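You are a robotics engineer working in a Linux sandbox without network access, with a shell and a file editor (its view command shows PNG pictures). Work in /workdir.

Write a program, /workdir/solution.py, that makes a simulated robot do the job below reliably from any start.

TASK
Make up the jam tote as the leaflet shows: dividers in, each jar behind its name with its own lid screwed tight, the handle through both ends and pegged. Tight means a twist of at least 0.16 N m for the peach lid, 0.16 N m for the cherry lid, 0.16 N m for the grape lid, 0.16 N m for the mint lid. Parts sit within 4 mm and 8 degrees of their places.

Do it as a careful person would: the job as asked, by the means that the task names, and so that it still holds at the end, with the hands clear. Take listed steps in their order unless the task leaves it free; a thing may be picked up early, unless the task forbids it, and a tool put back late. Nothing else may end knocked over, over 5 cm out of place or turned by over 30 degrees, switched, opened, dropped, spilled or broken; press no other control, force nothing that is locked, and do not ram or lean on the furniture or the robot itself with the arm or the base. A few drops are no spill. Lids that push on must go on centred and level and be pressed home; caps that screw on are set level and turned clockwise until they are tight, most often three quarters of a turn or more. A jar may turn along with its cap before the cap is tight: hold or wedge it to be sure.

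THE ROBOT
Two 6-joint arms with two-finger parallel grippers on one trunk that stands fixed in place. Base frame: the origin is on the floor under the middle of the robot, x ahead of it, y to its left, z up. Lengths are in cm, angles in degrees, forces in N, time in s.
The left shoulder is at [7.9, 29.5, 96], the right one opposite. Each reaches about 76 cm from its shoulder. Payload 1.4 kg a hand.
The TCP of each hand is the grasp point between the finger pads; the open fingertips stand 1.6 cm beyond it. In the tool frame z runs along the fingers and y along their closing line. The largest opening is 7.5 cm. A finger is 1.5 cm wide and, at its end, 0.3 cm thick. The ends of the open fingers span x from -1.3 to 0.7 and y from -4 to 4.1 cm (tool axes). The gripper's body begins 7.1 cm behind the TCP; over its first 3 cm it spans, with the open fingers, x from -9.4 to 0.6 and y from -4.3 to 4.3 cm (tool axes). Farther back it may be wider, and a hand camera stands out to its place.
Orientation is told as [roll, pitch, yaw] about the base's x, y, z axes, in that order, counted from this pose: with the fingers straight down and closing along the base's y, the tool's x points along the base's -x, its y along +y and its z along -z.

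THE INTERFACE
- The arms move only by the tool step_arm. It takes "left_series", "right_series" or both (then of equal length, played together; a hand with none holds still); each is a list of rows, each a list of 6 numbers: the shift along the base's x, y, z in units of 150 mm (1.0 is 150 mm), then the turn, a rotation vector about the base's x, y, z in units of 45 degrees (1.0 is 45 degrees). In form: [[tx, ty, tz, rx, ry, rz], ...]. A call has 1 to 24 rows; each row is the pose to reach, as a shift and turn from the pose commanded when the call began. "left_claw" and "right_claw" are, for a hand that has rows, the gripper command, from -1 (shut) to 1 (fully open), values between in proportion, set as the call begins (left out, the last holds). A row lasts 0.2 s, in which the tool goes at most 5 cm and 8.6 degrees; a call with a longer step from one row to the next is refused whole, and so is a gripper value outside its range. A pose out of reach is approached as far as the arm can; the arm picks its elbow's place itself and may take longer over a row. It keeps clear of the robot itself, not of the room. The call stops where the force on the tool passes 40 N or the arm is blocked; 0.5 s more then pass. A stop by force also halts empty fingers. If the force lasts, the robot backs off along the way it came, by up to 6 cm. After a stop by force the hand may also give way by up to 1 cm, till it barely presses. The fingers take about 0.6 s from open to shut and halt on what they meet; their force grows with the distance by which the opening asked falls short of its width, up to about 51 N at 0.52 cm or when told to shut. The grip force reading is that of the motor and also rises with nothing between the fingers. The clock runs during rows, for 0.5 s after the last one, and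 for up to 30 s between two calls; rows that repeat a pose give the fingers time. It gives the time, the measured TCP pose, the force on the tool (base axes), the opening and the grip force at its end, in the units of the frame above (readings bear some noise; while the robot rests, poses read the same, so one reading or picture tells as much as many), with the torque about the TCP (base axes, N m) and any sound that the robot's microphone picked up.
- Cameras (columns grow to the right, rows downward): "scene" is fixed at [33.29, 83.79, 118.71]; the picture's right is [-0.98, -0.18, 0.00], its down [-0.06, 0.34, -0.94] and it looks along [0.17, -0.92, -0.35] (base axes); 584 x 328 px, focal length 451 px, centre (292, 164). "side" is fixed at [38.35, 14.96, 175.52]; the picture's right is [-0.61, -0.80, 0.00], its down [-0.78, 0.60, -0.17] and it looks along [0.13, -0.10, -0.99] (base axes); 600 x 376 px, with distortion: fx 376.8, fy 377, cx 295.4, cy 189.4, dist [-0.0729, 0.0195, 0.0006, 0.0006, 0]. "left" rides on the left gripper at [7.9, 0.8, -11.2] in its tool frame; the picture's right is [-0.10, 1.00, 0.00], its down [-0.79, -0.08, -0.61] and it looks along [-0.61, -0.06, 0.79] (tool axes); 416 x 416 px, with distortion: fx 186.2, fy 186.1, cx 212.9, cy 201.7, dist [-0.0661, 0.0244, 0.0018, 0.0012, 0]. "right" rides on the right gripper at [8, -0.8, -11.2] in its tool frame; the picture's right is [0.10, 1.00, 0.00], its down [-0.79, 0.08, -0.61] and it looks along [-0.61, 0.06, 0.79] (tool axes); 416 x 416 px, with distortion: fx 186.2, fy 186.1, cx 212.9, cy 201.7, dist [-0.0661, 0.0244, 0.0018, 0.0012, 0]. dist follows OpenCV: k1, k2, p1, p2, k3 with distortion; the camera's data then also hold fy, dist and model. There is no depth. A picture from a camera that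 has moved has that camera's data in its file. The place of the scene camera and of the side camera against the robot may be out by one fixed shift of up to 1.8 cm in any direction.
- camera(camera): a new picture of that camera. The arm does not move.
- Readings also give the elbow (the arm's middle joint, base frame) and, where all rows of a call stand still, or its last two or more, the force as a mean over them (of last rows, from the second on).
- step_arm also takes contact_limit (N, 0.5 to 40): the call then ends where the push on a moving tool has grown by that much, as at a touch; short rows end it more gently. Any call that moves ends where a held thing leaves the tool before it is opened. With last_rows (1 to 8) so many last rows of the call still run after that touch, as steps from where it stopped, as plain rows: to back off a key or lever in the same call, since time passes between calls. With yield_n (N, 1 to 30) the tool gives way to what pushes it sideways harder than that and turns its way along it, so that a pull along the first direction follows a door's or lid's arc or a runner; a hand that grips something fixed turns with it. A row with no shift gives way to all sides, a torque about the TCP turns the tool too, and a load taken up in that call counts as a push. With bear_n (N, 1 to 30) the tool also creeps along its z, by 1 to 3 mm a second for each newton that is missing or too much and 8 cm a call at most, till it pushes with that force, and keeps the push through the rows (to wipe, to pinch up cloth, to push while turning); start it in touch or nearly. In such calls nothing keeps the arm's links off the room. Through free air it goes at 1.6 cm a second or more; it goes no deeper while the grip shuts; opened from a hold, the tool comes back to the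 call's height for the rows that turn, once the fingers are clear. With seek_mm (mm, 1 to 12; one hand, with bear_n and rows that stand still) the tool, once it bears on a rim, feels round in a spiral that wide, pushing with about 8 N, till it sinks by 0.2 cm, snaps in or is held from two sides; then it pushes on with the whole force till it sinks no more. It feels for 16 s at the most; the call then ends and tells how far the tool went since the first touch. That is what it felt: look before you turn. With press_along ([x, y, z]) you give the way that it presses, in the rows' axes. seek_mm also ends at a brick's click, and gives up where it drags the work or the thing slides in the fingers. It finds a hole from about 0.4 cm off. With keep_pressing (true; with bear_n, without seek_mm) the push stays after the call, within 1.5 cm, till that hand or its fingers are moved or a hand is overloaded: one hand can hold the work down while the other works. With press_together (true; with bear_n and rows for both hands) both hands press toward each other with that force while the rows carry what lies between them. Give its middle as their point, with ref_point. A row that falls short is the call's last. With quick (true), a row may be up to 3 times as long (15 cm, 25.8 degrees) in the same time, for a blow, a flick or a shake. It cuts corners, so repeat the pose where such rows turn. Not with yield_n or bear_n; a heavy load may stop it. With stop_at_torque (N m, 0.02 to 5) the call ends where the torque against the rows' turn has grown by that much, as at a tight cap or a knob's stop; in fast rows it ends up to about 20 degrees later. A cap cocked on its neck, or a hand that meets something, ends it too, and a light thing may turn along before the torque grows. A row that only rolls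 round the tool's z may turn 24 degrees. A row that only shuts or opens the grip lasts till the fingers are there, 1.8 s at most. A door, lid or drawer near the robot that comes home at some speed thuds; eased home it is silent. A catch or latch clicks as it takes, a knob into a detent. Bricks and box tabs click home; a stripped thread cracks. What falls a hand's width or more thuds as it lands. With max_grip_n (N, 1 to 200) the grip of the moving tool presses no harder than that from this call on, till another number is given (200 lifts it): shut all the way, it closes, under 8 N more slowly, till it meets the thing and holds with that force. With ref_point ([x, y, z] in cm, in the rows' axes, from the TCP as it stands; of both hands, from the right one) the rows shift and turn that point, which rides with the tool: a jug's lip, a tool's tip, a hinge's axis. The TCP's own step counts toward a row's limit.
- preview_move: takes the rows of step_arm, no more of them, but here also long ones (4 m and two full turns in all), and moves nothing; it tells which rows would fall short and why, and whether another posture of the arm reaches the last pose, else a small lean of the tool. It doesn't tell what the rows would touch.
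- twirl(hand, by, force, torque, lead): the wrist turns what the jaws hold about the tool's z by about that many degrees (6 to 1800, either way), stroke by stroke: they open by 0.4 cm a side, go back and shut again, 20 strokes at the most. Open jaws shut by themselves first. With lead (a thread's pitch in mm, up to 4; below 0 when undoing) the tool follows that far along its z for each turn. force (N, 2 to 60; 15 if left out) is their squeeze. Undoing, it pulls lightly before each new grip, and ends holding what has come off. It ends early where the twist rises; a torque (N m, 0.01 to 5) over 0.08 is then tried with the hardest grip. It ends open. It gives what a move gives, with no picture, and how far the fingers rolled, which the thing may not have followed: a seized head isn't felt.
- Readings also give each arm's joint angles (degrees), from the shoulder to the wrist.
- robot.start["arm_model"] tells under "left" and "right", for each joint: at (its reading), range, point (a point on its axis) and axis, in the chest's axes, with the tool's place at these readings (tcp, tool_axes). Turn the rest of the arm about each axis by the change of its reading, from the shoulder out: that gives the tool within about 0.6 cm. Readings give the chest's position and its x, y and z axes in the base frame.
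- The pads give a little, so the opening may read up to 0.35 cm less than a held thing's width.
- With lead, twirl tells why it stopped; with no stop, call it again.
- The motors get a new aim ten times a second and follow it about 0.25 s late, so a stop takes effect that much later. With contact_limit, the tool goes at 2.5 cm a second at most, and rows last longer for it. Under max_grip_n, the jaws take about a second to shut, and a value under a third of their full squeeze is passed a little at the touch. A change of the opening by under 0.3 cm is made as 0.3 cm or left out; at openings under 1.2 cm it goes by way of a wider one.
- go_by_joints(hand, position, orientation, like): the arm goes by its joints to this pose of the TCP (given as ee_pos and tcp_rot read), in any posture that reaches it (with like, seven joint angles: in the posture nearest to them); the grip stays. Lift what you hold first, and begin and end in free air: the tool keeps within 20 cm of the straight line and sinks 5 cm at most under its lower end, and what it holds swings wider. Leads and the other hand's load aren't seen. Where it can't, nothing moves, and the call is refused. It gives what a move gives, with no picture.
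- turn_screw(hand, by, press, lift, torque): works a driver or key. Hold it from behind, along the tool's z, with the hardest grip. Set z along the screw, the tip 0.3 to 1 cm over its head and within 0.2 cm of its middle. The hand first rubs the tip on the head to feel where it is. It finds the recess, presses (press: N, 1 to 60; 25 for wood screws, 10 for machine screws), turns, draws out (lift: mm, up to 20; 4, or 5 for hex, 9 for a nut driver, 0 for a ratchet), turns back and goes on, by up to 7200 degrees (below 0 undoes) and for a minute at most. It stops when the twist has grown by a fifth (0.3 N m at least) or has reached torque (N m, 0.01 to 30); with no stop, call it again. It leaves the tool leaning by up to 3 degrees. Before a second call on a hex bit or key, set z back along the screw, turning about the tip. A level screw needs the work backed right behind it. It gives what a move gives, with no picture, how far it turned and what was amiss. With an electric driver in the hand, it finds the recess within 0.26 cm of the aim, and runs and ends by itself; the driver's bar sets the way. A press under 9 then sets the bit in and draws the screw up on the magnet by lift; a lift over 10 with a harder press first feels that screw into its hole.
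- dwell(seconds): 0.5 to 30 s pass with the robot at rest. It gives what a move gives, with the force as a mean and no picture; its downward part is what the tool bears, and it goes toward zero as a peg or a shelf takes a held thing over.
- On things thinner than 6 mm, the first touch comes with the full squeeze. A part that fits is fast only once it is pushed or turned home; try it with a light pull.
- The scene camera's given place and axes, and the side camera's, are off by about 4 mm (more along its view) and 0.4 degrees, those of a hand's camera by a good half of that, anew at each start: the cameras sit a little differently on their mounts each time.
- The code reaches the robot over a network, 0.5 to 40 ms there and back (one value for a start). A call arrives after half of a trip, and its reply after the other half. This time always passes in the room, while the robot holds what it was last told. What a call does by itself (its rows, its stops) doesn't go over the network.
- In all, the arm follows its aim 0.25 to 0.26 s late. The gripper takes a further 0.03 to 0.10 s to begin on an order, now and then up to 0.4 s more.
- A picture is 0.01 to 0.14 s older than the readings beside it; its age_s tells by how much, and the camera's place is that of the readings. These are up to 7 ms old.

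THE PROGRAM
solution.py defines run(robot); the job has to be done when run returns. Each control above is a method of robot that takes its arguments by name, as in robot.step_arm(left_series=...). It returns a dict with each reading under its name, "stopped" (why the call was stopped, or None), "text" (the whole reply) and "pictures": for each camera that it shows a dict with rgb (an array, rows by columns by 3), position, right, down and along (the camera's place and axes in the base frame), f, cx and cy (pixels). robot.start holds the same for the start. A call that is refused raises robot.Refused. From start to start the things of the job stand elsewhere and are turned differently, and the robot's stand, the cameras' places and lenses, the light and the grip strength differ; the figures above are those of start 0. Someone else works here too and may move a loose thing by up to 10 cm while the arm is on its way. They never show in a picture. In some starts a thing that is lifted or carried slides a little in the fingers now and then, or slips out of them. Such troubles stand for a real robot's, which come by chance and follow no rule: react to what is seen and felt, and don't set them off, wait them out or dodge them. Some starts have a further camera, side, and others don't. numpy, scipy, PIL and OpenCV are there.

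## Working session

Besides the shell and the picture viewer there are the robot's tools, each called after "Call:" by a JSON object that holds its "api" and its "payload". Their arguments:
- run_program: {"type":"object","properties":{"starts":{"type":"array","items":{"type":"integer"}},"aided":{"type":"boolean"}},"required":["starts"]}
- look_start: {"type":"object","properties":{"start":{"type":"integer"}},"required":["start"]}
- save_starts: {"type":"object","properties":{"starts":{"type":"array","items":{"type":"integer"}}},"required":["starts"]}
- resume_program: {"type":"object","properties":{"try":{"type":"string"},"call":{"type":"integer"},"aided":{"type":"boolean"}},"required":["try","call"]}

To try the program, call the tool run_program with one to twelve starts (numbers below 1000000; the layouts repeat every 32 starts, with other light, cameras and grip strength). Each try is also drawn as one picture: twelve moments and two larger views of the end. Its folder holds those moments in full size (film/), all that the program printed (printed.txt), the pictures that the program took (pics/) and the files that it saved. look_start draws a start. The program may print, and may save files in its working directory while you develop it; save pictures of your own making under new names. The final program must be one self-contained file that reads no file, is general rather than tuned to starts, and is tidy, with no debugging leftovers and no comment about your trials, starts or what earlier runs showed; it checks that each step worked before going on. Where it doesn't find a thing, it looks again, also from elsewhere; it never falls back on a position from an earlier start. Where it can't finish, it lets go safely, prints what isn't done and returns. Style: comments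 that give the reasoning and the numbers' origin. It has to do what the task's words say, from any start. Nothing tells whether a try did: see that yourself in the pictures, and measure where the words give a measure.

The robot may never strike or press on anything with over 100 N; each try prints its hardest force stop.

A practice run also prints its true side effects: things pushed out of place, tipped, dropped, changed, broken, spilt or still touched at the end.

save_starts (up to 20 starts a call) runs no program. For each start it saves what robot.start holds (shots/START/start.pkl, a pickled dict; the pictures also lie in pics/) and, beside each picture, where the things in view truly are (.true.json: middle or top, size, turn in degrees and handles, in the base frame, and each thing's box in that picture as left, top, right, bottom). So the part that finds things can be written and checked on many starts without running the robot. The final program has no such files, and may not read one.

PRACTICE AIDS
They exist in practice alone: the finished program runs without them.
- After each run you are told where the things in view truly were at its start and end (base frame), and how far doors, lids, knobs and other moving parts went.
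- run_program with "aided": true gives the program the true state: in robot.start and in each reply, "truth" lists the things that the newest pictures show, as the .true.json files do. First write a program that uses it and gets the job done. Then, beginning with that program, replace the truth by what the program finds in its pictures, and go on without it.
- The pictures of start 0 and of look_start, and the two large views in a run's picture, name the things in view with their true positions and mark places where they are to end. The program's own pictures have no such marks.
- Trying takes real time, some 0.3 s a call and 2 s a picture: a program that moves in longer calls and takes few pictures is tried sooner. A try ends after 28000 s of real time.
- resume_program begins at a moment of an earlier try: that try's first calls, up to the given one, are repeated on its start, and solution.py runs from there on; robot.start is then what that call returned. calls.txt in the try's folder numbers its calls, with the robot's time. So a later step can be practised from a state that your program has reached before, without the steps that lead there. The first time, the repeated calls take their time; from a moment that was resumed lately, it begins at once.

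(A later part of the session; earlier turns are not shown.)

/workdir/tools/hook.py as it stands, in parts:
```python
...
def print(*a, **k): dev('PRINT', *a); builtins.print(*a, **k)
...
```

```bash
cd /workdir && cat src/40_vision.py
```

```text
# ---------------------------------------------------------------- seeing
# The joint readings are degrees off, so each picture is matched against the edges of the model.
# That gives the true pose of the hand and of the things in view, relative to each other.


GAMMA = 2.2  # pictures are blurred in linear light, so edges are located there


class Picture:
    def __init__(self, data):
        self.rgb = np.ascontiguousarray(data["rgb"][..., :3], np.float32)
        self.focal = np.array([data["f"], data.get("fy", data["f"])], float)
        self.centre = np.array([data["cx"], data["cy"]], float) - 0.5  # whole numbers at pixel centres
        self.dist = np.array(data.get("dist", np.zeros(5)), float)
        self.size = np.array(self.rgb.shape[1::-1])
        self.told = pose(data["position"], square(np.array([data["right"], data["down"], data["along"]]).T))

    def project(self, points):
        """Pixels of points in the camera's frame; far outside the picture for points out of view."""
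        seen = points[..., 2] > 0.5
        xy = points[..., :2] / np.where(seen, points[..., 2], 1)[..., None]
        x, y = xy[..., 0], xy[..., 1]
        r2 = x * x + y * y
        k1, k2, p1, p2, k3 = self.dist
        gain = 1 + r2 * (k1 + r2 * (k2 + r2 * k3))
        bent = np.stack([x * gain + 2 * p1 * x * y + p2 * (r2 + 2 * x * x),
                         y * gain + p1 * (r2 + 2 * y * y) + 2 * p2 * x * y], -1)
        return np.where((seen & (r2 < 3))[..., None], bent * self.focal + self.centre, -1e4)

    def rays(self, pixels):
        K = np.array([[self.focal[0], 0, self.centre[0]], [0, self.focal[1], self.centre[1]], [0, 0, 1]])
        xy = cv2.undistortPoints(np.asarray(pixels, float).reshape(-1, 1, 2), K, self.dist)[:, 0]
        return unit(np.c_[xy, np.ones(len(xy))])

    def inside(self, pixels, border=3):
        return ((pixels > border) & (pixels < self.size - 1 - border)).all(-1)

    def colours(self, pixels):
        """Interpolated colours at a two-dimensional array of pixels."""
        return cv2.remap(self.rgb, pixels.astype(np.float32), None, cv2.INTER_LINEAR,
                         borderMode=cv2.BORDER_REPLICATE)


def chroma(rgb):
    logs = np.log(rgb + 12)  # the offset keeps grain in dark places from reading as colour
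    return logs[..., [0, 2]] - logs[..., 1:2]


def likeness(seen, wanted):
    """0 to 1: how well a chroma fits a material's, which glare may pale and shade may deepen."""
    size = (wanted * wanted).sum(-1) + 1e-6
    scale = np.clip((seen * wanted).sum(-1) / size, 0.4, 1.6)
    miss = ((seen - scale[..., None] * wanted) ** 2).sum(-1)
    return np.exp(-0.5 * miss / (0.085 + 0.17 * scale * np.sqrt(size)) ** 2)


def cast(scene, camera, rays):
    """First hits of rays (camera frame) among (shape, pose) pairs: distance, material, normal, owner."""
    far, owner = np.full(len(rays), np.inf), np.full(len(rays), -1)
    material, normal = np.full(len(rays), UNKNOWN), np.zeros((len(rays), 3))
    for i, (shape, T) in enumerate(scene):
        local = inv(T) @ camera
        f, m, n = shape.cast(local[:3, 3], rays @ local[:3, :3].T)
        k = f < far
        far[k], material[k], normal[k], owner[k] = f[k], m[k], n[k] @ T[:3, :3].T, i
    return far, material, normal, owner


class Edges:
    """Samples of the model's edges that a camera should see, with the materials on both sides."""

    def __init__(self, picture, camera, scene, wanted, spacing, clean):
        parts = []
        for i in wanted:
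            shape, T = scene[i]
            local = inv(camera) @ T
            points, tangents = shape.edges(inv(local)[:3, 3])
            seen = apply(local, points)
            pixels = picture.project(seen)
            k = np.flatnonzero(picture.inside(pixels))
            step = picture.project(seen[k] + EDGE_STEP * tangents[k] @ local[:3, :3].T) - pixels[k]
            length = np.minimum(np.linalg.norm(step, axis=1), spacing)
            keep = (np.diff(np.r_[0, np.cumsum(length) // spacing]) > 0) & (length > 0.1)
            k, along = k[keep], unit(step[keep])
            parts.append((np.full(len(k), i), k, points[k], seen[k], pixels[k], along))
        self.owner, self.index, self.local, seen, self.pixels, along = map(np.concatenate, zip(*parts))
        self.across = along[:, ::-1] * [-1, 1]
        self.sides = np.zeros((len(seen), 2), int)
        if not len(seen):
            return
        # An edge counts if nothing hides it, the surfaces on its two sides differ, and each of
        # them is at least `clean` pixels wide, so that blur does not merge it with the next edge.
        offsets = np.array([-clean, -0.35, 0.35, clean])
        probes = self.pixels[None] + offsets[:, None, None] * self.across[None]
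        far, material, normal, owner = (a.reshape(4, len(seen), *a.shape[1:])
                                        for a in cast(scene, camera, picture.rays(probes)))
        depth = np.linalg.norm(seen, axis=1)
        slack = 0.25 + 0.012 * depth
        bend = lambda a, b: np.linalg.norm(normal[a] - normal[b], axis=1)
        far = np.minimum(far, 1e3)
        visible = far[1:3].min(0) > depth - slack
        own = ((owner[1:3] == self.owner) & (far[1:3] < depth + 2 * slack)).any(0)
        differ = (material[1] != material[2]) | (bend(1, 2) > 0.5) | (np.abs(far[1] - far[2]) > 4 * slack)
        wide = ((material[0] == material[1]) & (material[3] == material[2])
                & (bend(0, 1) < 0.8) & (bend(2, 3) < 0.8))
        self.sides = material[1:3].T
        self.keep(visible & own & differ & wide)

    def keep(self, mask):
        for name in ("owner", "index", "local", "pixels", "across", "sides"):
            setattr(self, name, getattr(self, name)[mask])

    def scan(self, picture, reach):
        """Looks across each edge. Gives the offsets (px), the contrast there and a 0 to 1 score
        for how much the picture at each offset looks like that edge."""
        t = np.arange(-2 * reach - 4, 2 * reach + 5) / 2
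        line = self.pixels[:, None] + t[None, :, None] * self.across[:, None]
        along = self.across[:, None, ::-1] * [1, -1]
        profile = sum(picture.colours(line + s * along) for s in (-1.2, 0, 1.2)) / 3
        contrast = np.linalg.norm(profile[:, 6:-2] - profile[:, 2:-6], axis=2)
        score = contrast ** 2 / (contrast ** 2 + (12 + 0.12 * profile[:, 4:-4].mean(2)) ** 2)
        light = profile ** GAMMA
        contrast = np.linalg.norm(light[:, 6:-2] - light[:, 2:-6], axis=2)
        tint = chroma(profile)
        for side, seen in zip(self.sides.T, (tint[:, :-8], tint[:, 8:])):
            like = likeness(seen, CHROMA[side][:, None])
            like[side == UNKNOWN] = 0.7
            score *= 0.2 + 0.8 * like
        return t[4:-4], contrast, score * picture.inside(line[:, 4:-4], 1)


class Free:
    """An unknown pose: a correction about `point`, with prior twists `spread` (6 x n, one sigma)."""

    def __init__(self, point, spread):
        self.point, self.spread = np.array(point, float), np.array(spread, float)
        self.z = np.zeros(self.spread.shape[1])
        self.cov = self.spread @ self.spread.T

    def motion(self):
        x = self.spread @ self.z
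        return shifted(about(self.point, exp_rot(x[3:])), x[:3])

    def sigma(self, point, directions):
        """The uncertainty that is left at a point, along the worst of the given directions."""
        J = np.array([np.r_[d, np.cross(point - self.point, d)] for d in directions])
        return float(np.sqrt(np.linalg.eigvalsh(J @ self.cov @ J.T).max()))


class Placed:
    """A shape or a picture at a guessed pose, moved by a chain of unknowns (the outermost first)."""

    def __init__(self, what, guess, chain=(), name=None, measure=True):
        self.what, self.guess, self.chain, self.name, self.measure = what, guess, tuple(chain), name, measure

    @property
    def T(self):
        T = self.guess
        for free in reversed(self.chain):
            T = free.motion() @ T
        return T


class Match:
    """Fits unknown poses so that the model's edges fall on those in the pictures.
    views is a list of (placed picture, list of placed shapes)."""

    def __init__(self, views):
        self.views = views
        self.free = list({id(f): f for camera, scene in views for p in [camera] + scene for f in p.chain}.values())
        ends = np.cumsum([len(f.z) for f in self.free])
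        self.slot = {id(f): slice(end - len(f.z), end) for f, end in zip(self.free, ends)}
        self.rng = np.random.default_rng(0)

    @property
    def z(self):
        return np.concatenate([f.z for f in self.free])

    @z.setter
    def z(self, value):
        for f in self.free:
            f.z = value[self.slot[id(f)]].copy()

    def predict(self, spacing, clean):
        self.edges = [Edges(camera.what, camera.T, [(p.what, p.T) for p in scene],
                            [i for i, p in enumerate(scene) if p.measure], spacing, clean)
                      for camera, scene in self.views]

    def linearise(self):
        """Moves the samples to the present poses; gives their shift across the edge per unknown."""
        rows = []
        for (camera, scene), edges in zip(self.views, self.edges):
            world = np.zeros((len(edges.owner), 3))
            for i in np.unique(edges.owner):
                world[edges.owner == i] = apply(scene[i].T, edges.local[edges.owner == i])
            eye = camera.T
            seen = apply(inv(eye), world)
            edges.pixels = camera.what.project(seen)
            slope = np.stack([((camera.what.project(seen + 0.01 * e) - edges.pixels) * edges.across).sum(1)
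                              for e in np.eye(3)], 1) / 0.01 @ eye[:3, :3].T
            slope[~camera.what.inside(edges.pixels, -30)] = 0
            J = np.zeros((len(world), len(self.z)))
            for f in self.free:
                sign = np.array([f in p.chain for p in scene], float)[edges.owner] - (f in camera.chain)
                lever = world - apply(f.motion(), f.point)
                J[:, self.slot[id(f)]] = sign[:, None] * np.c_[slope, np.cross(lever, slope)] @ f.spread
            rows.append(J)
        return np.vstack(rows)

    def scan(self, reach):
        scans = [e.scan(camera.what, reach) for (camera, _), e in zip(self.views, self.edges) if len(e.owner)]
        return scans[0][0], np.vstack([s[1] for s in scans]), np.vstack([s[2] for s in scans])

    def search(self, only=None, scale=1.0):
        """Coarse step: tries thousands of poses from the prior against the scanned edges and
        narrows down on the best. With `only`, just those unknowns are varied."""
        self.predict(5, 1.0)
        J = self.linearise()
        vary = np.zeros(J.shape[1], bool)
        for f in only or self.free:
            vary[self.slot[id(f)]] = True
        moves = np.abs(J[:, vary]).sum(1) > 0
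        if moves.sum() < 6:
            return
        J = J[moves][:, vary]
        spread = scale * np.percentile(np.linalg.norm(J, axis=1), 75)
        reach = int(np.clip(3 * spread, 6, 45))
        score = self.scan(reach)[2][moves].astype(np.float32)
        rows, start = np.arange(len(J)) * score.shape[1], self.z[vary]
        tries = self.rng.normal(size=(2500, vary.sum())) * scale
        tries[0] = 0
        for blur in np.geomspace(max(0.3 * spread, 1.2), 1.0, 6):
            wide = cv2.dilate(score, np.ones((1, 2 * int(blur) + 1), np.uint8))
            wide = cv2.GaussianBlur(wide, (0, 1), 1.5 * blur, borderType=cv2.BORDER_CONSTANT).ravel()
            at = np.clip(np.rint(2 * (tries @ J.T + reach)), 0, score.shape[1] - 1).astype(int)
            merit = wide[at + rows].sum(1) - 0.25 * ((start + tries) ** 2).sum(1)
            best = tries[np.argsort(-merit)[:40]]
            jitter = self.rng.normal(size=(1200, 40)) @ (best - best.mean(0)) / np.sqrt(40)
            tries = np.vstack([best, best[self.rng.integers(0, 40, 1200)] + 0.5 * jitter])
        z = self.z
        z[vary] += best[0]
        self.z = z

    def refine(self, widths=(3.0, 2.0, 1.2, 0.8, 0.8)):
        """Fine step: Gauss-Newton on the sub-pixel offsets of the nearest fitting edges."""
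        for i, width in enumerate(widths):
            if i in (0, 2):
                self.predict(3, 1.8)
            J = self.linearise()
            self.offset = self.weight = self.hit = np.zeros(len(J))
            if len(J) < 3:
                return self
            t, contrast, score = self.scan(int(2.5 * width) + 2)
            left, mid, right = contrast[:, :-2], contrast[:, 1:-1], contrast[:, 2:]
            peaks = (mid >= left) & (mid > right)
            pick = (peaks * score[:, 1:-1] * np.exp(-0.5 * (t[1:-1] / (1.3 * width)) ** 2)).argmax(1)
            at = np.arange(len(J)), pick
            curve = np.minimum(left[at] - 2 * mid[at] + right[at], -1e-6)
            self.offset = t[1:-1][pick] + np.clip(0.25 * (left[at] - right[at]) / curve, -0.25, 0.25)
            quality = score[:, 1:-1][at] * peaks[at]
            z, step = self.z, np.zeros(J.shape[1])
            for _ in range(4):
                # Samples count as 0.7 px each, thrice their scatter, since neighbours err alike.
                self.weight = quality / (1 + ((self.offset - J @ step) / (0.6 * width)) ** 2) ** 2 / 0.7 ** 2
                H = (J.T * self.weight) @ J + np.eye(len(z))
                step = np.linalg.solve(H, J.T @ (self.weight * self.offset) - z)
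            self.z = z + step
            self.offset = self.offset - J @ step
            self.hit = np.minimum(quality / 0.3, 1) * np.exp(-0.5 * (self.offset / 0.7) ** 2)
        cov = np.linalg.inv(H)
        for f in self.free:
            f.cov = f.spread @ cov[self.slot[id(f)], self.slot[id(f)]] @ f.spread.T
        self.cov = cov
        return self

    def support(self, name=None, view=None):
        """The share of a thing's expected edge samples that were found, and their number."""
        chosen = np.concatenate([np.array([(name is None or p.name == name) and view in (None, k)
                                           for p in scene], bool)[edges.owner]
                                 for k, ((_, scene), edges) in enumerate(zip(self.views, self.edges))])
        return (float(self.hit[chosen].mean()) if chosen.any() else 0.0), int(chosen.sum())
```

```bash
cd /workdir && ls runs runs/023_start0 | head -80; cat runs/023_start0/dev.txt | cut -c1-230 | head -150
```

```text
runs:
003_start9
004_start0
005_start0
006_start0
007_start0
008_start0
009_start0
009_start1
009_start2
010_start0
010_start1
010_start2
011_start0
011_start11
011_start12
011_start16
011_start18
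011_start21
011_start4
011_start9
012_start0
013_start0
014_start0
015_start0
016_start0
017_start0
018_start0
019_start0
020_start0
021_start0
022_start0
023_start0

runs/023_start0:
calls.txt
dev.txt
film
film.png
look0241.jpg
look0243.jpg
look0253.jpg
look0256.jpg
look0261.jpg
look0273.jpg
look0289.jpg
look0291.jpg
look0300.jpg
look0311.jpg
look0313.jpg
look0323.jpg
look0325.jpg
look0335.jpg
look0337.jpg
look0346.jpg
look0354.jpg
look0360.jpg
look0366.jpg
look0372.jpg
look0378.jpg
look0384.jpg
look0390.jpg
look0392.jpg
look0400.jpg
look0402.jpg
look0409.jpg
look0411.jpg
look0418.jpg
look0420.jpg
look0429.jpg
look0431.jpg
moves.txt
pics
printed.txt
solution.py
state_0289_lid.pkl
state_0436_end.pkl
[240] travel calls 1 0.0s right at [ -5.28 -17.4    5.24] course 10 tilt 45 q [ 25. -58. 103.  -2.   8.  15.] err [-0.16  0.01 -0.03]
[241] look True 0.3s r 0.83/1040 [-0.01  0.05  0.08] | peach lid 0.90/64 [-0.   -0.02 -0.    0.01  0.02  0.  ]
[243] look True 0.2s r 0.76/784 [-0.03  0.01 -0.05] | peach lid 0.72/64 [-0.01  0.02  0.    0.03 -0.03  0.  ]
[245] settle calls 2 0.0s (True, array([ 0.06,  0.03,  0.05, -0.01, -0.33, -0.27]))
[247] pick calls 9 0.8s right peach lid gap 4.39
[248] travel calls 1 0.1s left at [-26.11  25.5   26.2 ] course -8 tilt 15 q [   4. -100.   92.   84.    6.   15.] err [-0.18 -0.11 -0.26]
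[249] travel calls 1 1.1s right at [-2.19  4.67 11.55] course 62 tilt 45 q [ 37. -35.  44.  35. -20. -15.] err [-0.05  0.02 -0.05]
[251] travel calls 2 0.1s left at [-4.99 17.35  7.7 ] course 68 tilt 15 q [  0. -51.  76.  52.  10. -66.] err [-0.   -0.05 -0.06]
[253] look True 0.8s r 0.76/1220 [-0.11 -0.06 -0.09] l 0.77/901 [-0.07  0.06  0.02] | tote 0.73/925 [-0.03  0.03  0.    0.01  0.02  0.08] | peach jar 0.66/100 [ 0.02  0.01 -0.   -0.02  0.04  0.08] | peach lid 0.78/107 [-0.09 -0.03
[256] look True 0.6s r 0.74/1174 [-0.12 -0.09 -0.07] l 0.74/704 [-0.02  0.01 -0.  ] | peach jar 0.38/72 [ 0.    0.01 -0.   -0.02  0.03 -0.03] | peach lid 0.75/85 [-0.13 -0.11 -0.07 -0.29  0.04  0.05]
[259] settle calls 3 0.1s (True, array([ 0.  , -0.06,  0.07, -0.14,  0.18,  0.59]))
[261] look True 0.6s r 0.76/1173 [-0.01 -0.02  0.03] l 0.75/672 [0.   0.02 0.  ] | peach jar 0.47/54 [-0.01  0.01 -0.    0.    0.01 -0.  ] | peach lid 0.76/77 [-0.02 -0.02  0.03 -0.06  0.39 -0.  ]
[271] settle calls 10 0.3s (False, array([ 0.3 ,  0.23,  0.78,  1.  , -0.78,  2.07]))
[273] look True 0.8s r 0.75/1194 [ 0.03 -0.04 -0.06] l 0.77/634 [ 0.01  0.03 -0.01] | peach jar 0.54/24 [-0.21  0.02  0.   -0.01 -0.02  0.69] | peach lid 0.71/80 [ 0.05 -0.02 -0.05  0.42 -0.6   0.01]
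[283] settle calls 10 0.4s (False, array([ 0.02, -0.22, -0.  ,  0.43, -0.05,  0.87]))
[284] set_in calls 31 2.8s 
[289] look True 0.8s r 0.81/1218 [-0.02 -0.02 -0.07] l 0.80/338 [-0.03  0.01 -0.  ] | peach jar 0.64/22 [-0.22  0.11  0.    0.02 -0.02  0.41] | peach lid 0.76/61 [-0.18  0.05 -0.08 -0.02  0.05  0.41]
[289] STATE lid
[291] look True 0.4s r 0.69/961 [0.03 0.   0.09] | peach jar 0.57/8 [ 0.01 -0.    0.    0.2  -0.02  0.08] | peach lid 0.55/69 [ 0.01 -0.02 -0.02  0.28 -0.04  0.08]
[294] settle calls 3 0.1s (True, array([-0.1 ,  0.08, -0.08, -0.01, -0.17,  0.09]))
[297] stroke peach right 50 72.5 47.5 made 25 total 42 felt 0.09 26 lid z 4.62 [-0.29  0.08]
[297] REL 4.0 -60.0 [55.3, 14.4, 78.0] [55.3, 14.4, 80.6] 0 ([55.6, 6.3, 81.1], -89.0)
[300] look True 0.4s r 0.69/1004 [ 0.01 -0.04  0.04] | peach jar 0.35/10 [ 0.14 -0.03  0.   -0.08  0.14 -0.04] | peach lid 0.76/64 [ 0.16 -0.02 -0.01 -0.16  0.19 -0.04]
[303] settle calls 3 0.1s (False, array([ 0.57,  0.49,  1.24,  0.87, -1.54,  0.2 ]))
[306] stroke peach right 50 72.5 47.5 made 24 total 66 felt 0.53 26 lid z 4.60 [-0.16  0.07]
[306] REL -17.0 -64.0 [55.3, 14.2, 78.0] [55.3, 14.2, 80.6] 0 ([55.6, 6.3, 81.1], -89.0)
[308] travel calls 1 0.0s left at [-26.11  25.5   26.2 ] course -8 tilt 15 q [   4. -100.   92.   83.    6.   15.] err [-0.11 -0.11 -0.09]
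[310] travel calls 2 0.2s right at [-1.83  4.51 10.35] course 72 tilt 50 q [ 34. -34.  46.  30. -31. -23.] err [-0.2   0.31 -0.04]
[311] look True 0.4s r 0.74/856 [-0.01  0.07  0.06] | tote 0.87/205 [-0.63 -0.12  0.01  0.1  -0.05 -1.98]
[313] look True 0.4s r 0.69/903 [ 0.05 -0.1  -0.04] | peach jar 0.35/13 [ 0.01  0.02 -0.   -0.04  0.03  0.11] | peach lid 0.66/65 [ 0.01  0.03  0.   -0.1   0.06  0.11]
[316] settle calls 3 0.1s (False, array([ 0.22,  0.12,  0.93,  0.34, -0.54, -0.18]))
[319] stroke peach right 50 72.5 47.5 made 25 total 91 felt 0.03 26 lid z 4.60 [ 0.17 -0.04]
[319] REL -23.0 -81.0 [55.4, 14.1, 78.0] [55.4, 14.1, 80.6] 0 ([55.0, 6.1, 81.1], -91.0)
[322] travel calls 2 0.3s right at [-1.38  5.7  15.86] course 72 tilt 50 q [ 35. -33.  32.  43. -30. -22.] err [-0.23  0.21  0.05]
[323] look True 0.3s r 0.81/651 [-0.03  0.    0.  ] | tote 0.89/164 [-0.    0.04  0.    0.02 -0.04 -0.11]
[325] look True 0.5s r 0.70/907 [ 0.07 -0.03  0.02] | peach jar 0.43/13 [-0.01 -0.02  0.   -0.11  0.01  0.15] | peach lid 0.65/68 [-0.01 -0.01  0.01 -0.27  0.01  0.15]
[328] settle calls 3 0.1s (False, array([ 0.37,  0.36,  0.76,  1.02, -1.48, -0.21]))
[331] stroke peach right 50 72.5 47.5 made 25 total 116 felt 0.05 26 lid z 4.55 [-0.   -0.08]
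[331] REL -42.0 -88.0 [55.1, 14.0, 78.0] [55.1, 14.0, 80.6] 0 ([55.0, 6.1, 81.1], -91.0)
[334] travel calls 2 0.2s right at [-1.12  5.61 15.82] course 72 tilt 50 q [ 34. -32.  30.  44. -31. -22.] err [-0.25 -0.01 -0.4 ]
[335] look True 0.2s r 0.82/598 [-0.05 -0.   -0.01] | tote 0.88/175 [ 0.04  0.02 -0.    0.01  0.06  0.03]
[337] look True 0.4s r 0.70/881 [ 0.07 -0.09  0.03] | peach jar 0.35/9 [-0.05 -0.01  0.   -0.22  0.09 -0.03] | peach lid 0.69/64 [-0.05  0.01  0.01 -0.41  0.2  -0.03]
[340] settle calls 3 0.1s (True, array([-0.12, -0.13, -0.1 , -0.63,  0.35, -0.46]))
[343] stroke peach right 50 72.5 47.5 made 25 total 141 felt 0.07 26 lid z 4.54 [-0.22 -0.18]
[343] REL -60.0 -95.0 [54.9, 13.9, 78.0] [54.9, 13.9, 80.5] 0 ([55.0, 6.1, 81.1], -91.0)
[346] look True 0.5s r 0.68/905 [0.03 0.01 0.05] | peach jar 0.31/10 [ 0.06 -0.06 -0.   -0.1   0.06 -0.07] | peach lid 0.74/68 [ 0.06 -0.05 -0.02 -0.2   0.11 -0.07]
[348] settle calls 2 0.1s (True, array([-0.15, -0.08, -0.06,  0.16,  0.4 ,  0.07]))
[351] stroke peach right 50 72.5 47.5 made 25 total 167 felt 0.08 26 lid z 4.52 [-0.16 -0.23]
[351] REL -80.0 -100.0 [55.0, 13.8, 78.0] [55.0, 13.8, 80.5] 0 ([55.0, 6.1, 81.1], -91.0)
[354] look True 0.5s r 0.69/858 [ 0.02 -0.01  0.01] | peach jar 0.34/10 [ 0.06 -0.05 -0.01 -0.09 -0.05 -0.05] | peach lid 0.72/65 [ 0.07 -0.05 -0.03 -0.16 -0.13 -0.05]
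[354] settle calls 0 0.0s (True, array([ 0.09,  0.05,  0.1 , -0.05,  0.2 , -0.17]))
[357] stroke peach right 50 72.5 47.5 made 25 total 192 felt 0.08 26 lid z 4.50 [-0.1  -0.26]
[357] REL -103.0 -102.0 [55.0, 13.7, 78.0] [55.0, 13.7, 80.5] 0 ([55.0, 6.1, 81.1], -91.0)
[360] look True 0.4s r 0.69/859 [ 0.02 -0.02  0.  ] | peach jar 0.32/10 [-0.04 -0.04 -0.   -0.06 -0.04  0.05] | peach lid 0.77/65 [-0.04 -0.04 -0.01 -0.09 -0.07  0.05]
[360] settle calls 0 0.0s (True, array([ 0.05,  0.05,  0.08,  0.13, -0.18,  0.  ]))
[363] stroke peach right 50 72.5 47.5 made 25 total 217 felt 0.08 26 lid z 4.49 [-0.14 -0.31]
[363] REL -127.0 -104.0 [55.0, 13.7, 78.0] [55.0, 13.7, 80.5] 0 ([55.0, 6.1, 81.1], -91.0)
[366] look True 0.4s r 0.69/854 [ 0.03 -0.01  0.02] | peach jar 0.37/7 [-0.02 -0.03 -0.   -0.09 -0.06  0.03] | peach lid 0.68/66 [-0.03 -0.02 -0.02 -0.17 -0.1   0.03]
[366] settle calls 0 0.0s (True, array([ 0.01, -0.01, -0.05,  0.16, -0.11, -0.18]))
[369] stroke peach right 50 72.5 47.5 made 25 total 242 felt 0.03 26 lid z 4.48 [-0.15 -0.34]
[369] REL -151.0 -104.0 [55.0, 13.7, 78.0] [55.0, 13.7, 80.4] 0 ([55.0, 6.1, 81.1], -91.0)
[372] look True 0.4s r 0.69/847 [ 0.02 -0.02  0.02] | peach jar 0.36/7 [-0.01  0.   -0.01 -0.   -0.05 -0.  ] | peach lid 0.69/66 [-0.02  0.01 -0.03  0.   -0.1  -0.  ]
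[372] settle calls 0 0.0s (True, array([-0.07,  0.01, -0.06, -0.02, -0.04,  0.01]))
[375] stroke peach right 50 72.5 47.5 made 25 total 267 felt 0.06 26 lid z 4.45 [-0.17 -0.34]
[375] REL -175.0 -105.0 [54.9, 13.7, 78.0] [54.9, 13.7, 80.4] 0 ([55.0, 6.1, 81.1], -91.0)
[378] look True 0.5s r 0.67/892 [-0.    0.    0.01] | peach jar 0.33/5 [-0.03 -0.02 -0.    0.03  0.03  0.01] | peach lid 0.73/66 [-0.02 -0.02 -0.03  0.05  0.05  0.01]
[378] settle calls 0 0.0s (True, array([0.01, 0.07, 0.05, 0.16, 0.03, 0.17]))
[381] stroke peach right 50 72.5 47.5 made 25 total 292 felt 0.02 26 lid z 4.43 [-0.19 -0.35]
[381] REL 162.0 -107.0 [54.9, 13.8, 78.0] [54.9, 13.8, 80.4] 0 ([55.0, 6.1, 81.1], -91.0)
[384] look True 0.4s r 0.68/875 [ 0.02 -0.    0.03] | peach jar 0.25/5 [ 0.   -0.01 -0.01  0.01  0.13 -0.04] | peach lid 0.68/66 [ 0.02 -0.01 -0.03  0.04  0.24 -0.04]
[384] settle calls 0 0.0s (True, array([ 0.09, -0.03, -0.08, -0.16,  0.16, -0.18]))
[386] STOPPED stopped in row 14 (right hand): the arm was blocked; the commanded pose is now the measured one
[386] stroke peach right 50 72.5 47.5 made 23 total 315 felt 0.00 26 lid z 4.41 [-0.19 -0.35]
[386] REL 138.0 -108.0 [55.0, 13.8, 78.0] [55.0, 13.8, 80.3] 0 ([55.0, 6.1, 81.1], -91.0)
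[389] travel calls 2 0.2s right at [-2.22  3.98 12.65] course 72 tilt 50 q [ 34. -36.  46.  35. -30. -24.] err [0.47 0.08 1.28]
[390] look True 0.4s r 0.77/956 [ 0.07 -0.    0.05] | tote 0.76/261 [-0.05 -0.    0.    0.1  -0.02  0.07]
[392] look True 0.4s r 0.68/867 [ 0.03 -0.07 -0.05] | peach jar 0.26/5 [ 0.01  0.04 -0.01  0.04 -0.01  0.09] | peach lid 0.65/68 [ 0.    0.05  0.    0.07 -0.01  0.09]
[394] settle calls 2 0.1s (True, array([ 0.05, -0.02,  0.01, -0.1 , -0.54, -0.83]))
[396] STOPPED stopped in row 14 (right hand): the arm was blocked; the commanded pose is now the measured one
[396] stroke peach right 50 72.5 47.5 made 23 total 339 felt 0.00 26 lid z 4.38 [-0.23 -0.38]
[396] REL 119.0 -113.0 [54.9, 13.8, 78.0] [54.9, 13.8, 80.3] 0 ([54.9, 6.1, 81.1], -91.0)
[399] travel calls 2 0.2s right at [-2.32  3.94 10.12] course 72 tilt 50 q [ 35. -34.  49.  31. -30. -24.] err [0.55 0.03 1.41]
[400] look True 0.4s r 0.71/1098 [0.05 0.01 0.08] | tote 0.70/401 [-0.07 -0.01  0.01 -0.01  0.04  0.02]
[402] look True 0.4s r 0.68/895 [ 0.03 -0.05 -0.03] | peach jar 0.31/7 [ 0.01  0.02 -0.01 -0.2   0.05  0.05] | peach lid 0.68/65 [ 0.02  0.04 -0.   -0.4   0.1   0.05]
[403] settle calls 1 0.0s (True, array([-0.08, -0.05, -0.12,  0.14,  0.16,  0.48]))
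[405] STOPPED stopped in row 15 (right hand): the arm was blocked; the commanded pose is now the measured one
[405] stroke peach right 50 72.5 47.5 made 24 total 362 felt 0.00 26 lid z 4.38 [-0.24 -0.35]
[405] REL 114.0 -132.0 [54.8, 13.7, 78.0] [54.8, 13.7, 80.3] 0 ([54.9, 6.1, 81.1], -91.0)
[408] travel calls 2 0.2s right at [-2.41  3.96 10.11] course 72 tilt 50 q [ 35. -34.  49.  30. -30. -24.] err [0.57 0.03 1.48]
[409] look True 0.5s r 0.72/1119 [0.03 0.05 0.07] | tote 0.71/428 [-0.03 -0.01  0.01 -0.01 -0.01 -0.03]
[411] look True 0.4s r 0.66/940 [ 0.03 -0.07 -0.05] | peach jar 0.14/5 [ 0.02 -0.   -0.01 -0.07  0.04  0.04] | peach lid 0.65/67 [ 0.02  0.   -0.01 -0.13  0.09  0.04]
[412] settle calls 1 0.0s (True, array([ 0.03, -0.06, -0.04,  0.21,  0.47, -0.22]))
[414] STOPPED stopped in row 14 (right hand): the arm was blocked; the commanded pose is now the measured one
[414] stroke peach right 50 72.5 47.5 made 24 total 386 felt 0.00 26 lid z 4.36 [-0.23 -0.34]
[414] REL 114.0 -148.0 [54.8, 13.7, 78.0] [54.8, 13.7, 80.3] 0 ([54.9, 6.1, 81.1], -91.0)
[417] travel calls 2 0.3s right at [-2.41  3.96 10.1 ] course 72 tilt 50 q [ 35. -34.  49.  31. -30. -24.] err [ 0.46 -0.08  1.15]
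[418] look True 0.5s r 0.72/1071 [0.06 0.   0.08] | tote 0.71/392 [-0.06 -0.03  0.01 -0.01  0.03  0.06]
[420] look True 0.4s r 0.66/907 [ 0.03 -0.06 -0.05] | peach jar 0.42/7 [ 0.01  0.02 -0.   -0.1   0.09  0.04] | peach lid 0.67/63 [ 0.01  0.04  0.01 -0.24  0.18  0.04]
[423] settle calls 3 0.1s (False, array([ 0.14,  0.1 ,  0.42,  1.19, -0.55,  0.06]))
[425] STOPPED stopped in row 14 (right hand): the arm was blocked; the commanded pose is now the measured one
[425] stroke peach right 50 72.5 47.5 made 23 total 410 felt 0.00 26 lid z 4.36 [-0.24 -0.32]
[425] REL 109.0 -162.0 [54.7, 13.7, 78.0] [54.7, 13.7, 80.3] 0 ([54.8, 6.1, 81.1], -91.0)
[428] travel calls 2 0.3s right at [-2.47  3.94 10.1 ] course 72 tilt 50 q [ 35. -34.  52.  29. -30. -24.] err [0.88 0.24 2.23]
[429] look True 0.6s r 0.68/1252 [0.05 0.02 0.07] | tote 0.67/471 [-0.04 -0.    0.01 -0.01  0.03  0.15]
[431] look True 0.5s r 0.44/1051 [ 0.01 -0.03  0.02] | peach jar 0.39/7 [ 0.11  0.06  0.04 -0.09 -0.03  0.12] | peach lid 0.54/61 [ 0.11  0.06  0.1  -0.21 -0.04  0.12]
[434] settle calls 3 0.2s (False, array([-0.2 , -0.09,  0.18, -0.31,  1.84,  1.22]))
[436] Traceback (most recent call last):
  File "solution.py", line 1972, in run
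    _N[0] = STATE[0]; r = _Robot(robot); w = load_state(zlib.decompress(base64.b64decode(STATE[1])), r); work(w)
                                                                                                         ~~~~^^^
  File "solution.py", line 1882, in work
    screw_lid(world, flavour)
    ~~~~~~~~~^^^^^^^^^^^^^^^^
  File "solution.py", line 1829, in screw_lid
    straddle(world, arm, flavour, start, tilt)
    ~~~~~~~~^^^^^^^^^^^^^^^^^^^^^^^^^^^^^^^^^^
  File "solution.py", line 1806, in straddle
    raise Trouble(f"the fingers missed the {lid.name}")
<run_path>.Trouble: the fingers missed the peach lid

[436] STATE end
```

```bash
cd /workdir && sed -n 8,45p runs/023_start0/moves.txt | cut -c1-260; grep -l go_by_joints runs/*/solution.py tools/* tmp/* 2>/dev/null | head; grep -l preview_move runs/*/solution.py tools/* tmp/* 2>/dev/null | head
```

```text
[250] l q [  4.  -93.8  72.2  96.7   5.2  13.8] asked [ -0.29   6.59 -19.8   13.2   -0.07  -0.28] first [-0.04  0.74 -2.5   1.76 -0.01 -0.04] miss [-0.19  0.08 -0.08 -0.12 -0.29 -0.54] j - xyz miss [ 0.08 -0.04  0.01] F [-1.6  0.6 -1.1]
[251] l q [  0.4 -51.1  76.5  51.7  10.  -65.6] asked [ -3.75  42.83   4.16 -44.93   4.66 -79.41] first [-0.23  2.58  0.25 -2.71  0.28 -4.79] miss [ 0.13 -0.13  0.13 -0.09  0.17  0.02] j - xyz miss [-0.    0.05  0.06] F [0.3 0.7 0.5]
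[254] r q [ 37.9 -24.   30.3  37.1 -19.6 -13.8] asked [  1.17  11.15 -13.38   1.72   0.74   1.19] first [ 0.17  1.39 -1.49  0.03  0.11  0.17] miss [-0.1   0.09 -0.27  0.26 -0.09 -0.1 ] j - xyz miss [ 0.06 -0.07  0.03] F [-3.9 -4.1  0.1]
[257] r q [ 38.1 -23.5  29.8  36.2 -19.3 -13.5] asked [ 0.    0.52  0.   -1.18 -0.35  0.  ] first [ 0.   -0.68  0.    0.82  1.65  0.  ] miss [ 0.17 -0.09 -0.49  0.31  0.63  0.35] j 010110 xyz miss [0.06 0.1  0.32] F [-2.3 -2.8  1.7]
[258] r q [ 38.1 -23.4  30.2  35.2 -18.3 -12.6] asked [0.   0.3  0.   0.   0.26 0.82] first [ 0.   -0.9   0.    0.    2.26 -1.18] miss [ 0.02 -0.14  0.35 -1.04  0.71  0.04] j 010011 xyz miss [0.33 0.04 0.13] F [-3.  -4.6  0.8]
[259] r q [ 38.1 -23.3  30.1  36.  -19.1 -13. ] asked [ 0.    0.    0.    0.81 -0.72 -0.37] first [ 0.    0.    0.   -1.19  1.28 -2.37] miss [ 0.03  0.09 -0.12 -0.   -0.04 -0.03] j 000111 xyz miss [-0.01  0.05 -0.02] F [-3.4 -2.  -0.3]
[262] r q [ 38.1 -23.1  29.7  36.2 -19.2 -13.3] asked [ 0.    0.    0.    0.21  0.   -0.35] first [ 0.    0.    0.    0.21  0.   -0.35] miss [ 0.01  0.2  -0.38  0.04 -0.14  0.05] j 000101 xyz miss [0.03 0.1  0.03] F [-0.2 -0.1  0.6]
[263] r q [ 38.2 -23.4  29.9  36.3 -19.3 -14. ] asked [ 0.   -0.14  0.    0.43  0.   -0.69] first [ 0.   -1.34  0.    2.43  0.    1.31] miss [ 0.02 -0.19  0.22 -0.37 -0.14 -0.05] j 010101 xyz miss [0.02 0.09 0.14] F [-0.5 -1.4  1.2]
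[264] r q [ 38.3 -23.   30.3  35.8 -18.9 -13.3] asked [0.   0.   0.19 0.   0.37 0.59] first [ 0.    0.   -1.21  0.    2.37 -1.41] miss [ 0.12  0.39  0.18 -0.48  0.06  0.17] j 001011 xyz miss [-0.08  0.09 -0.44] F [-1.  -0.9  0.4]
[265] r q [ 38.4 -23.5  31.9  35.2 -18.1 -13.2] asked [ 0.   -0.49  0.    0.37  0.4   0.  ] first [ 0.   -1.69  0.    2.37  2.4   0.  ] miss [ 0.14  0.06  1.61 -0.96  0.45  0.07] j 010110 xyz miss [-0.27 -0.2  -0.93] F [-4.  -4.   0.3]
[266] r q [ 38.4 -23.5  31.5  35.7 -17.4 -12.5] asked [ 0.   -0.78  0.   -0.41  0.31  0.94] first [ 0.   -1.98  0.    1.59  2.31 -1.06] miss [-0.06  0.69 -0.33  0.87  0.31 -0.23] j 010111 xyz miss [-0.12 -0.34 -0.73] F [-0.7 -1.5  0.2]
[267] r q [ 38.4 -23.6  31.8  35.1 -17.4 -12.1] asked [ 0.   -0.53  0.   -0.58 -0.58  0.  ] first [ 0.   -1.73  0.    1.42  1.42  0.  ] miss [0.08 0.43 0.31 0.03 0.63 0.45] j 010110 xyz miss [-0.13 -0.2  -0.7 ] F [-0.2  0.6 -0.5]
[268] r q [ 38.4 -23.6  31.9  35.  -17.7 -12.1] asked [ 0.   -0.57  0.   -0.3  -0.23  0.  ] first [ 0.   -1.77  0.    1.7   1.77  0.  ] miss [-0.05  0.65  0.1   0.2  -0.08 -0.04] j 010110 xyz miss [-0.17 -0.2  -0.81] F [-2.9 -3.3 -0.5]
[269] r q [ 38.5 -23.7  31.8  35.2 -17.7 -11.9] asked [ 0.   -0.68  0.   -0.31  0.    0.25] first [ 0.   -1.88  0.    1.69  0.   -1.75] miss [ 0.1   0.6  -0.1   0.47 -0.03 -0.  ] j 010101 xyz miss [-0.27 -0.09 -0.69] F [-1.9 -1.6 -0.9]
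[270] r q [ 38.5 -23.6  31.7  35.4 -17.4 -11.6] asked [ 0.   -0.58  0.   -0.35  0.35  0.  ] first [ 0.   -1.78  0.    1.65  2.35  0.  ] miss [-0.01  0.64 -0.15  0.56 -0.02  0.24] j 010110 xyz miss [-0.22 -0.18 -0.71] F [-0.1 -1.4 -1.7]
[271] r q [ 38.5 -23.6  31.8  35.5 -17.5 -12. ] asked [ 0.   -0.57  0.   -0.42  0.   -0.28] first [ 0.   -1.77  0.    1.58  0.   -2.28] miss [ 0.02  0.55  0.08  0.51 -0.04 -0.08] j 010101 xyz miss [-0.27 -0.2  -0.76] F [-2.  -1.4 -1.1]
[274] r q [ 38.5 -23.5  31.4  35.4 -17.9 -12.2] asked [ 0.   -0.72  0.    0.   -0.64 -0.43] first [ 0.   -1.92  0.    0.    1.36 -2.43] miss [-0.02  0.88 -0.37 -0.11  0.16  0.22] j 010011 xyz miss [ 0.03 -0.05 -0.69] F [ 0.9  0.7 -1.3]
[275] r q [ 38.5 -23.5  31.6  35.6 -17.6 -12.7] asked [ 0.   -0.73  0.    0.47 -0.29 -0.5 ] first [ 0.   -1.93  0.    2.47  1.71 -2.5 ] miss [ 0.04  0.67  0.23 -0.24  0.67 -0.03] j 010111 xyz miss [-0.01 -0.21 -0.85] F [ 0.9 -0.4 -2.2]
[276] r q [ 38.6 -23.7  31.9  35.2 -17.8 -12.3] asked [ 0.   -0.76  0.    0.   -0.42  0.42] first [ 0.   -1.96  0.    0.    1.58 -1.58] miss [ 0.03  0.57  0.29 -0.39  0.15 -0.01] j 010011 xyz miss [-0.07 -0.09 -0.73] F [-1.2 -1.6 -0.4]
[277] r q [ 38.5 -23.8  31.8  35.5 -18.  -12.1] asked [ 0.   -0.72  0.    0.19  0.    0.  ] first [ 0.   -1.92  0.    2.19  0.    0.  ] miss [-0.1   0.67 -0.09  0.06 -0.13  0.19] j 010100 xyz miss [-0.06 -0.15 -0.67] F [-1.5 -1.5 -0.1]
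[278] r q [ 38.5 -24.   31.8  35.4 -18.2 -12.5] asked [ 0.   -0.61  0.    0.   -0.37 -0.6 ] first [ 0.   -1.81  0.    0.    1.63 -2.6 ] miss [ 0.07  0.41 -0.03 -0.09  0.12  0.17] j 010011 xyz miss [-0.07  0.   -0.4 ] F [ 0.  -0.5 -1.2]
[279] r q [ 38.6 -23.9  31.6  35.4 -17.9 -11.7] asked [ 0.   -0.36  0.    0.    0.27  0.48] first [ 0.   -1.56  0.    0.    2.27 -1.52] miss [ 0.07  0.44 -0.16  0.04  0.07  0.36] j 010011 xyz miss [-0.09  0.02 -0.38] F [ 0.8  0.5 -0.8]
[280] r q [ 38.5 -23.7  30.7  36.7 -18.2 -12.9] asked [ 0.    0.   -1.02  1.17  0.   -1.06] first [ 0.    0.   -2.42  3.17  0.    0.94] miss [-0.11  0.21  0.11  0.05 -0.32 -0.16] j 001101 xyz miss [-0.06 -0.11 -0.3 ] F [ 0.5 -0.3  0.5]
[281] r q [ 38.4 -23.8  30.8  36.  -18.1 -12.7] asked [ 0.    0.   -0.36  0.    0.    0.34] first [ 0.    0.    0.34  0.    0.   -0.66] miss [-0.08 -0.13  0.46 -0.67  0.05 -0.16] j 001001 xyz miss [ 0.14 -0.03 -0.02] F [-2.6 -2.3 -0.7]
[282] r q [ 38.6 -23.6  29.9  36.7 -18.1 -13.2] asked [ 0.   -0.13  0.    0.37 -0.42 -0.3 ] first [ 0.   -1.33  0.    2.37  1.58 -2.3 ] miss [ 0.15  0.35 -0.94  0.39  0.39 -0.17] j 010111 xyz miss [0.11 0.15 0.13] F [-3.1 -3.7 -0.8]
[283] r q [ 38.5 -22.5  27.8  38.6 -18.7 -13.4] asked [ 0.    0.    0.    0.51  0.   -0.26] first [ 0.    0.    0.    1.51  0.   -1.26] miss [-0.02  1.04 -2.1   1.31 -0.55  0.05] j 000101 xyz miss [ 0.01  0.19 -0.01] F [ 1.4  0.4 -0.2]
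[284] r q [ 38.5 -21.7  28.1  37.7 -18.8 -13.4] asked [0.   0.91 0.   0.   0.   0.  ] first [0.   0.91 0.   0.   0.   0.  ] miss [-0.08 -0.07  0.3  -0.85 -0.11  0.01] j 010000 xyz miss [0.18 0.09 0.07] F [-0.6 -1.2  1.7]
[285] r q [ 41.2 -25.1  35.1  32.2  -6.    0.3] asked [ 2.61 -2.95  6.19 -5.54 13.82 14.93] first [ 0.  0.  0.  0. -0.  0.] miss [ 0.09 -0.44  0.84  0.03 -0.99 -1.2 ] j - xyz miss [-0.4   0.04 -0.08] F [1.4 1.2 5.8]
[286] r q [ 41.2 -25.3  35.4  31.9  -5.    1.5] asked [-0.09  0.44 -0.84 -0.03  0.99  1.2 ] first [-0.09  0.44 -0.84 -0.03  0.99  1.2 ] miss [ 0.16 -0.68  1.09 -0.24 -0.   -0.05] j 000000 xyz miss [-0.29 -0.02  0.07] F [1.9 2.  0.2]
[290] r q [ 36.4 -24.6  35.7  29.7 -29.1 -20.7] asked [ -4.9    1.09   0.37  -1.77 -24.77 -22.66] first [ -0.25  -5.15  13.71 -14.48  -2.32  -1.41] miss [ 0.07 -0.19 -0.39 -0.15  0.02  0.2 ] j - xyz miss [0.14 0.22 0.49] F [-4.4 -2.4  0.4]
[292] r q [ 36.3 -24.1  36.8  30.9 -28.6 -21.2] asked [ 0.    0.    0.87  0.    0.29 -0.43] first [ 0.    0.   -0.53  0.   -1.71 -2.43] miss [-0.    0.54  0.18  1.16  0.26 -0.02] j 001011 xyz miss [-0.41 -0.43 -0.98] F [1.8 0.5 0.2]
[293] r q [ 36.2 -24.3  35.5  30.7 -28.8 -21.1] asked [ 0.    0.   -1.45  0.   -0.33  0.  ] first [ 0.    0.   -2.85  0.   -2.33  0.  ] miss [-0.12 -0.22  0.19 -0.2   0.09  0.11] j 001010 xyz miss [ 0.14 -0.09  0.16] F [0.4 1.5 0.3]
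[294] r q [ 36.1 -24.3  35.9  30.1 -29.4 -21. ] asked [ 0.    0.    0.56 -0.72 -0.53  0.  ] first [ 0.    0.   -0.84 -2.72 -2.53  0.  ] miss [-0.13  0.03 -0.21  0.18 -0.03  0.05] j 001110 xyz miss [ 0.1  -0.08  0.08] F [ 1.3  1.1 -0.2]
[296] r q [ 40.4 -30.7  50.   17.4  -9.   -1.3] asked [  4.27  -6.03  12.94 -12.53  21.74  20.73] first [ 0.  0.  0.  0. -0.  0.] miss [ 0.08 -0.4   1.12 -0.19 -1.36 -1.05] j - xyz miss [-0.56  0.05 -0.25] F [2.9 2.1 7.3]
[297] r q [ 40.6 -31.2  50.5  16.9  -7.5   0.1] asked [-0.08  0.4  -1.12  0.19  1.36  1.05] first [-0.08  0.4  -1.12  0.19  1.36  1.05] miss [ 0.28 -0.89  1.64 -0.65  0.17  0.41] j 000000 xyz miss [-0.46 -0.01  0.01] F [-0.8 -1.3 -1.7]
[299] r q [ 36.2 -24.8  36.8  29.5 -29.2 -21. ] asked [ -4.42   6.77 -14.09  12.82 -21.8  -21.1 ] first [-0.34  0.77 -1.26  0.57 -2.02 -2.12] miss [-0.04 -0.38  0.4  -0.16  0.08  0.01] j - xyz miss [ 0.03 -0.06  0.18] F [-4.5 -2.  -0.9]
[301] r q [ 36.1 -24.1  37.   28.6 -29.5 -21.5] asked [ 0.    0.    0.87 -1.48  0.    0.  ] first [ 0.    0.    2.27 -3.48  0.    0.  ] miss [-0.11  0.72 -0.68  0.59 -0.26 -0.41] j 001100 xyz miss [-0.   -0.11 -0.45] F [-3.9 -2.1  0.3]
[302] r q [ 36.1 -24.2  36.   29.2 -29.4 -20.9] asked [ 0.    0.   -1.03  0.99  0.    0.65] first [ 0.    0.    0.37 -1.01  0.    2.65] miss [ 0.02 -0.12 -0.01 -0.37  0.04 -0.04] j 001101 xyz miss [0.11 0.11 0.22] F [-2.8 -0.9 -0.2]
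```

```bash
cd /workdir
cat > solution.py <<'E'
import numpy as np
def run(robot):
    def show(tag, o): 
        print(tag, [l for l in o['text'].split('\n') if not l.startswith(('left','chest'))])
    show('pv', robot.preview_move(right_series=[[4,0,0,0,0,0]]))
    show('pv', robot.preview_move(right_series=[[0.1,0,0,0,0,0]]))
    show('pv', robot.preview_move(right_series=[[0.1,0,0,0,0,0],[1,0,0,0,0,0],[1.5,0,0,0,0,0],[2,0,0,0,0,0],[0,0,0,0,0,0]]))
    show('go', robot.go_by_joints(hand='right', position=[40,-15,98], orientation=[0,-20,0]))
    show('0', robot.step_arm(right_series=[[0,0,0,0,0,0]]*3))
    show('go', robot.go_by_joints(hand='right', position=[40,-15,98], orientation=[0,-20,0]))
    show('go', robot.go_by_joints(hand='right', position=[40,-15,99], orientation=[0,-20,0]))
    show('go', robot.go_by_joints(hand='right', position=[55,-5,95], orientation=[0,-45,20]))
    show('0', robot.step_arm(right_series=[[0,0,0,0,0,0]]*3))
    show('pv', robot.preview_move(right_series=[[2,0,0,0,0,0]]))
E
```

```text
(no output)
```

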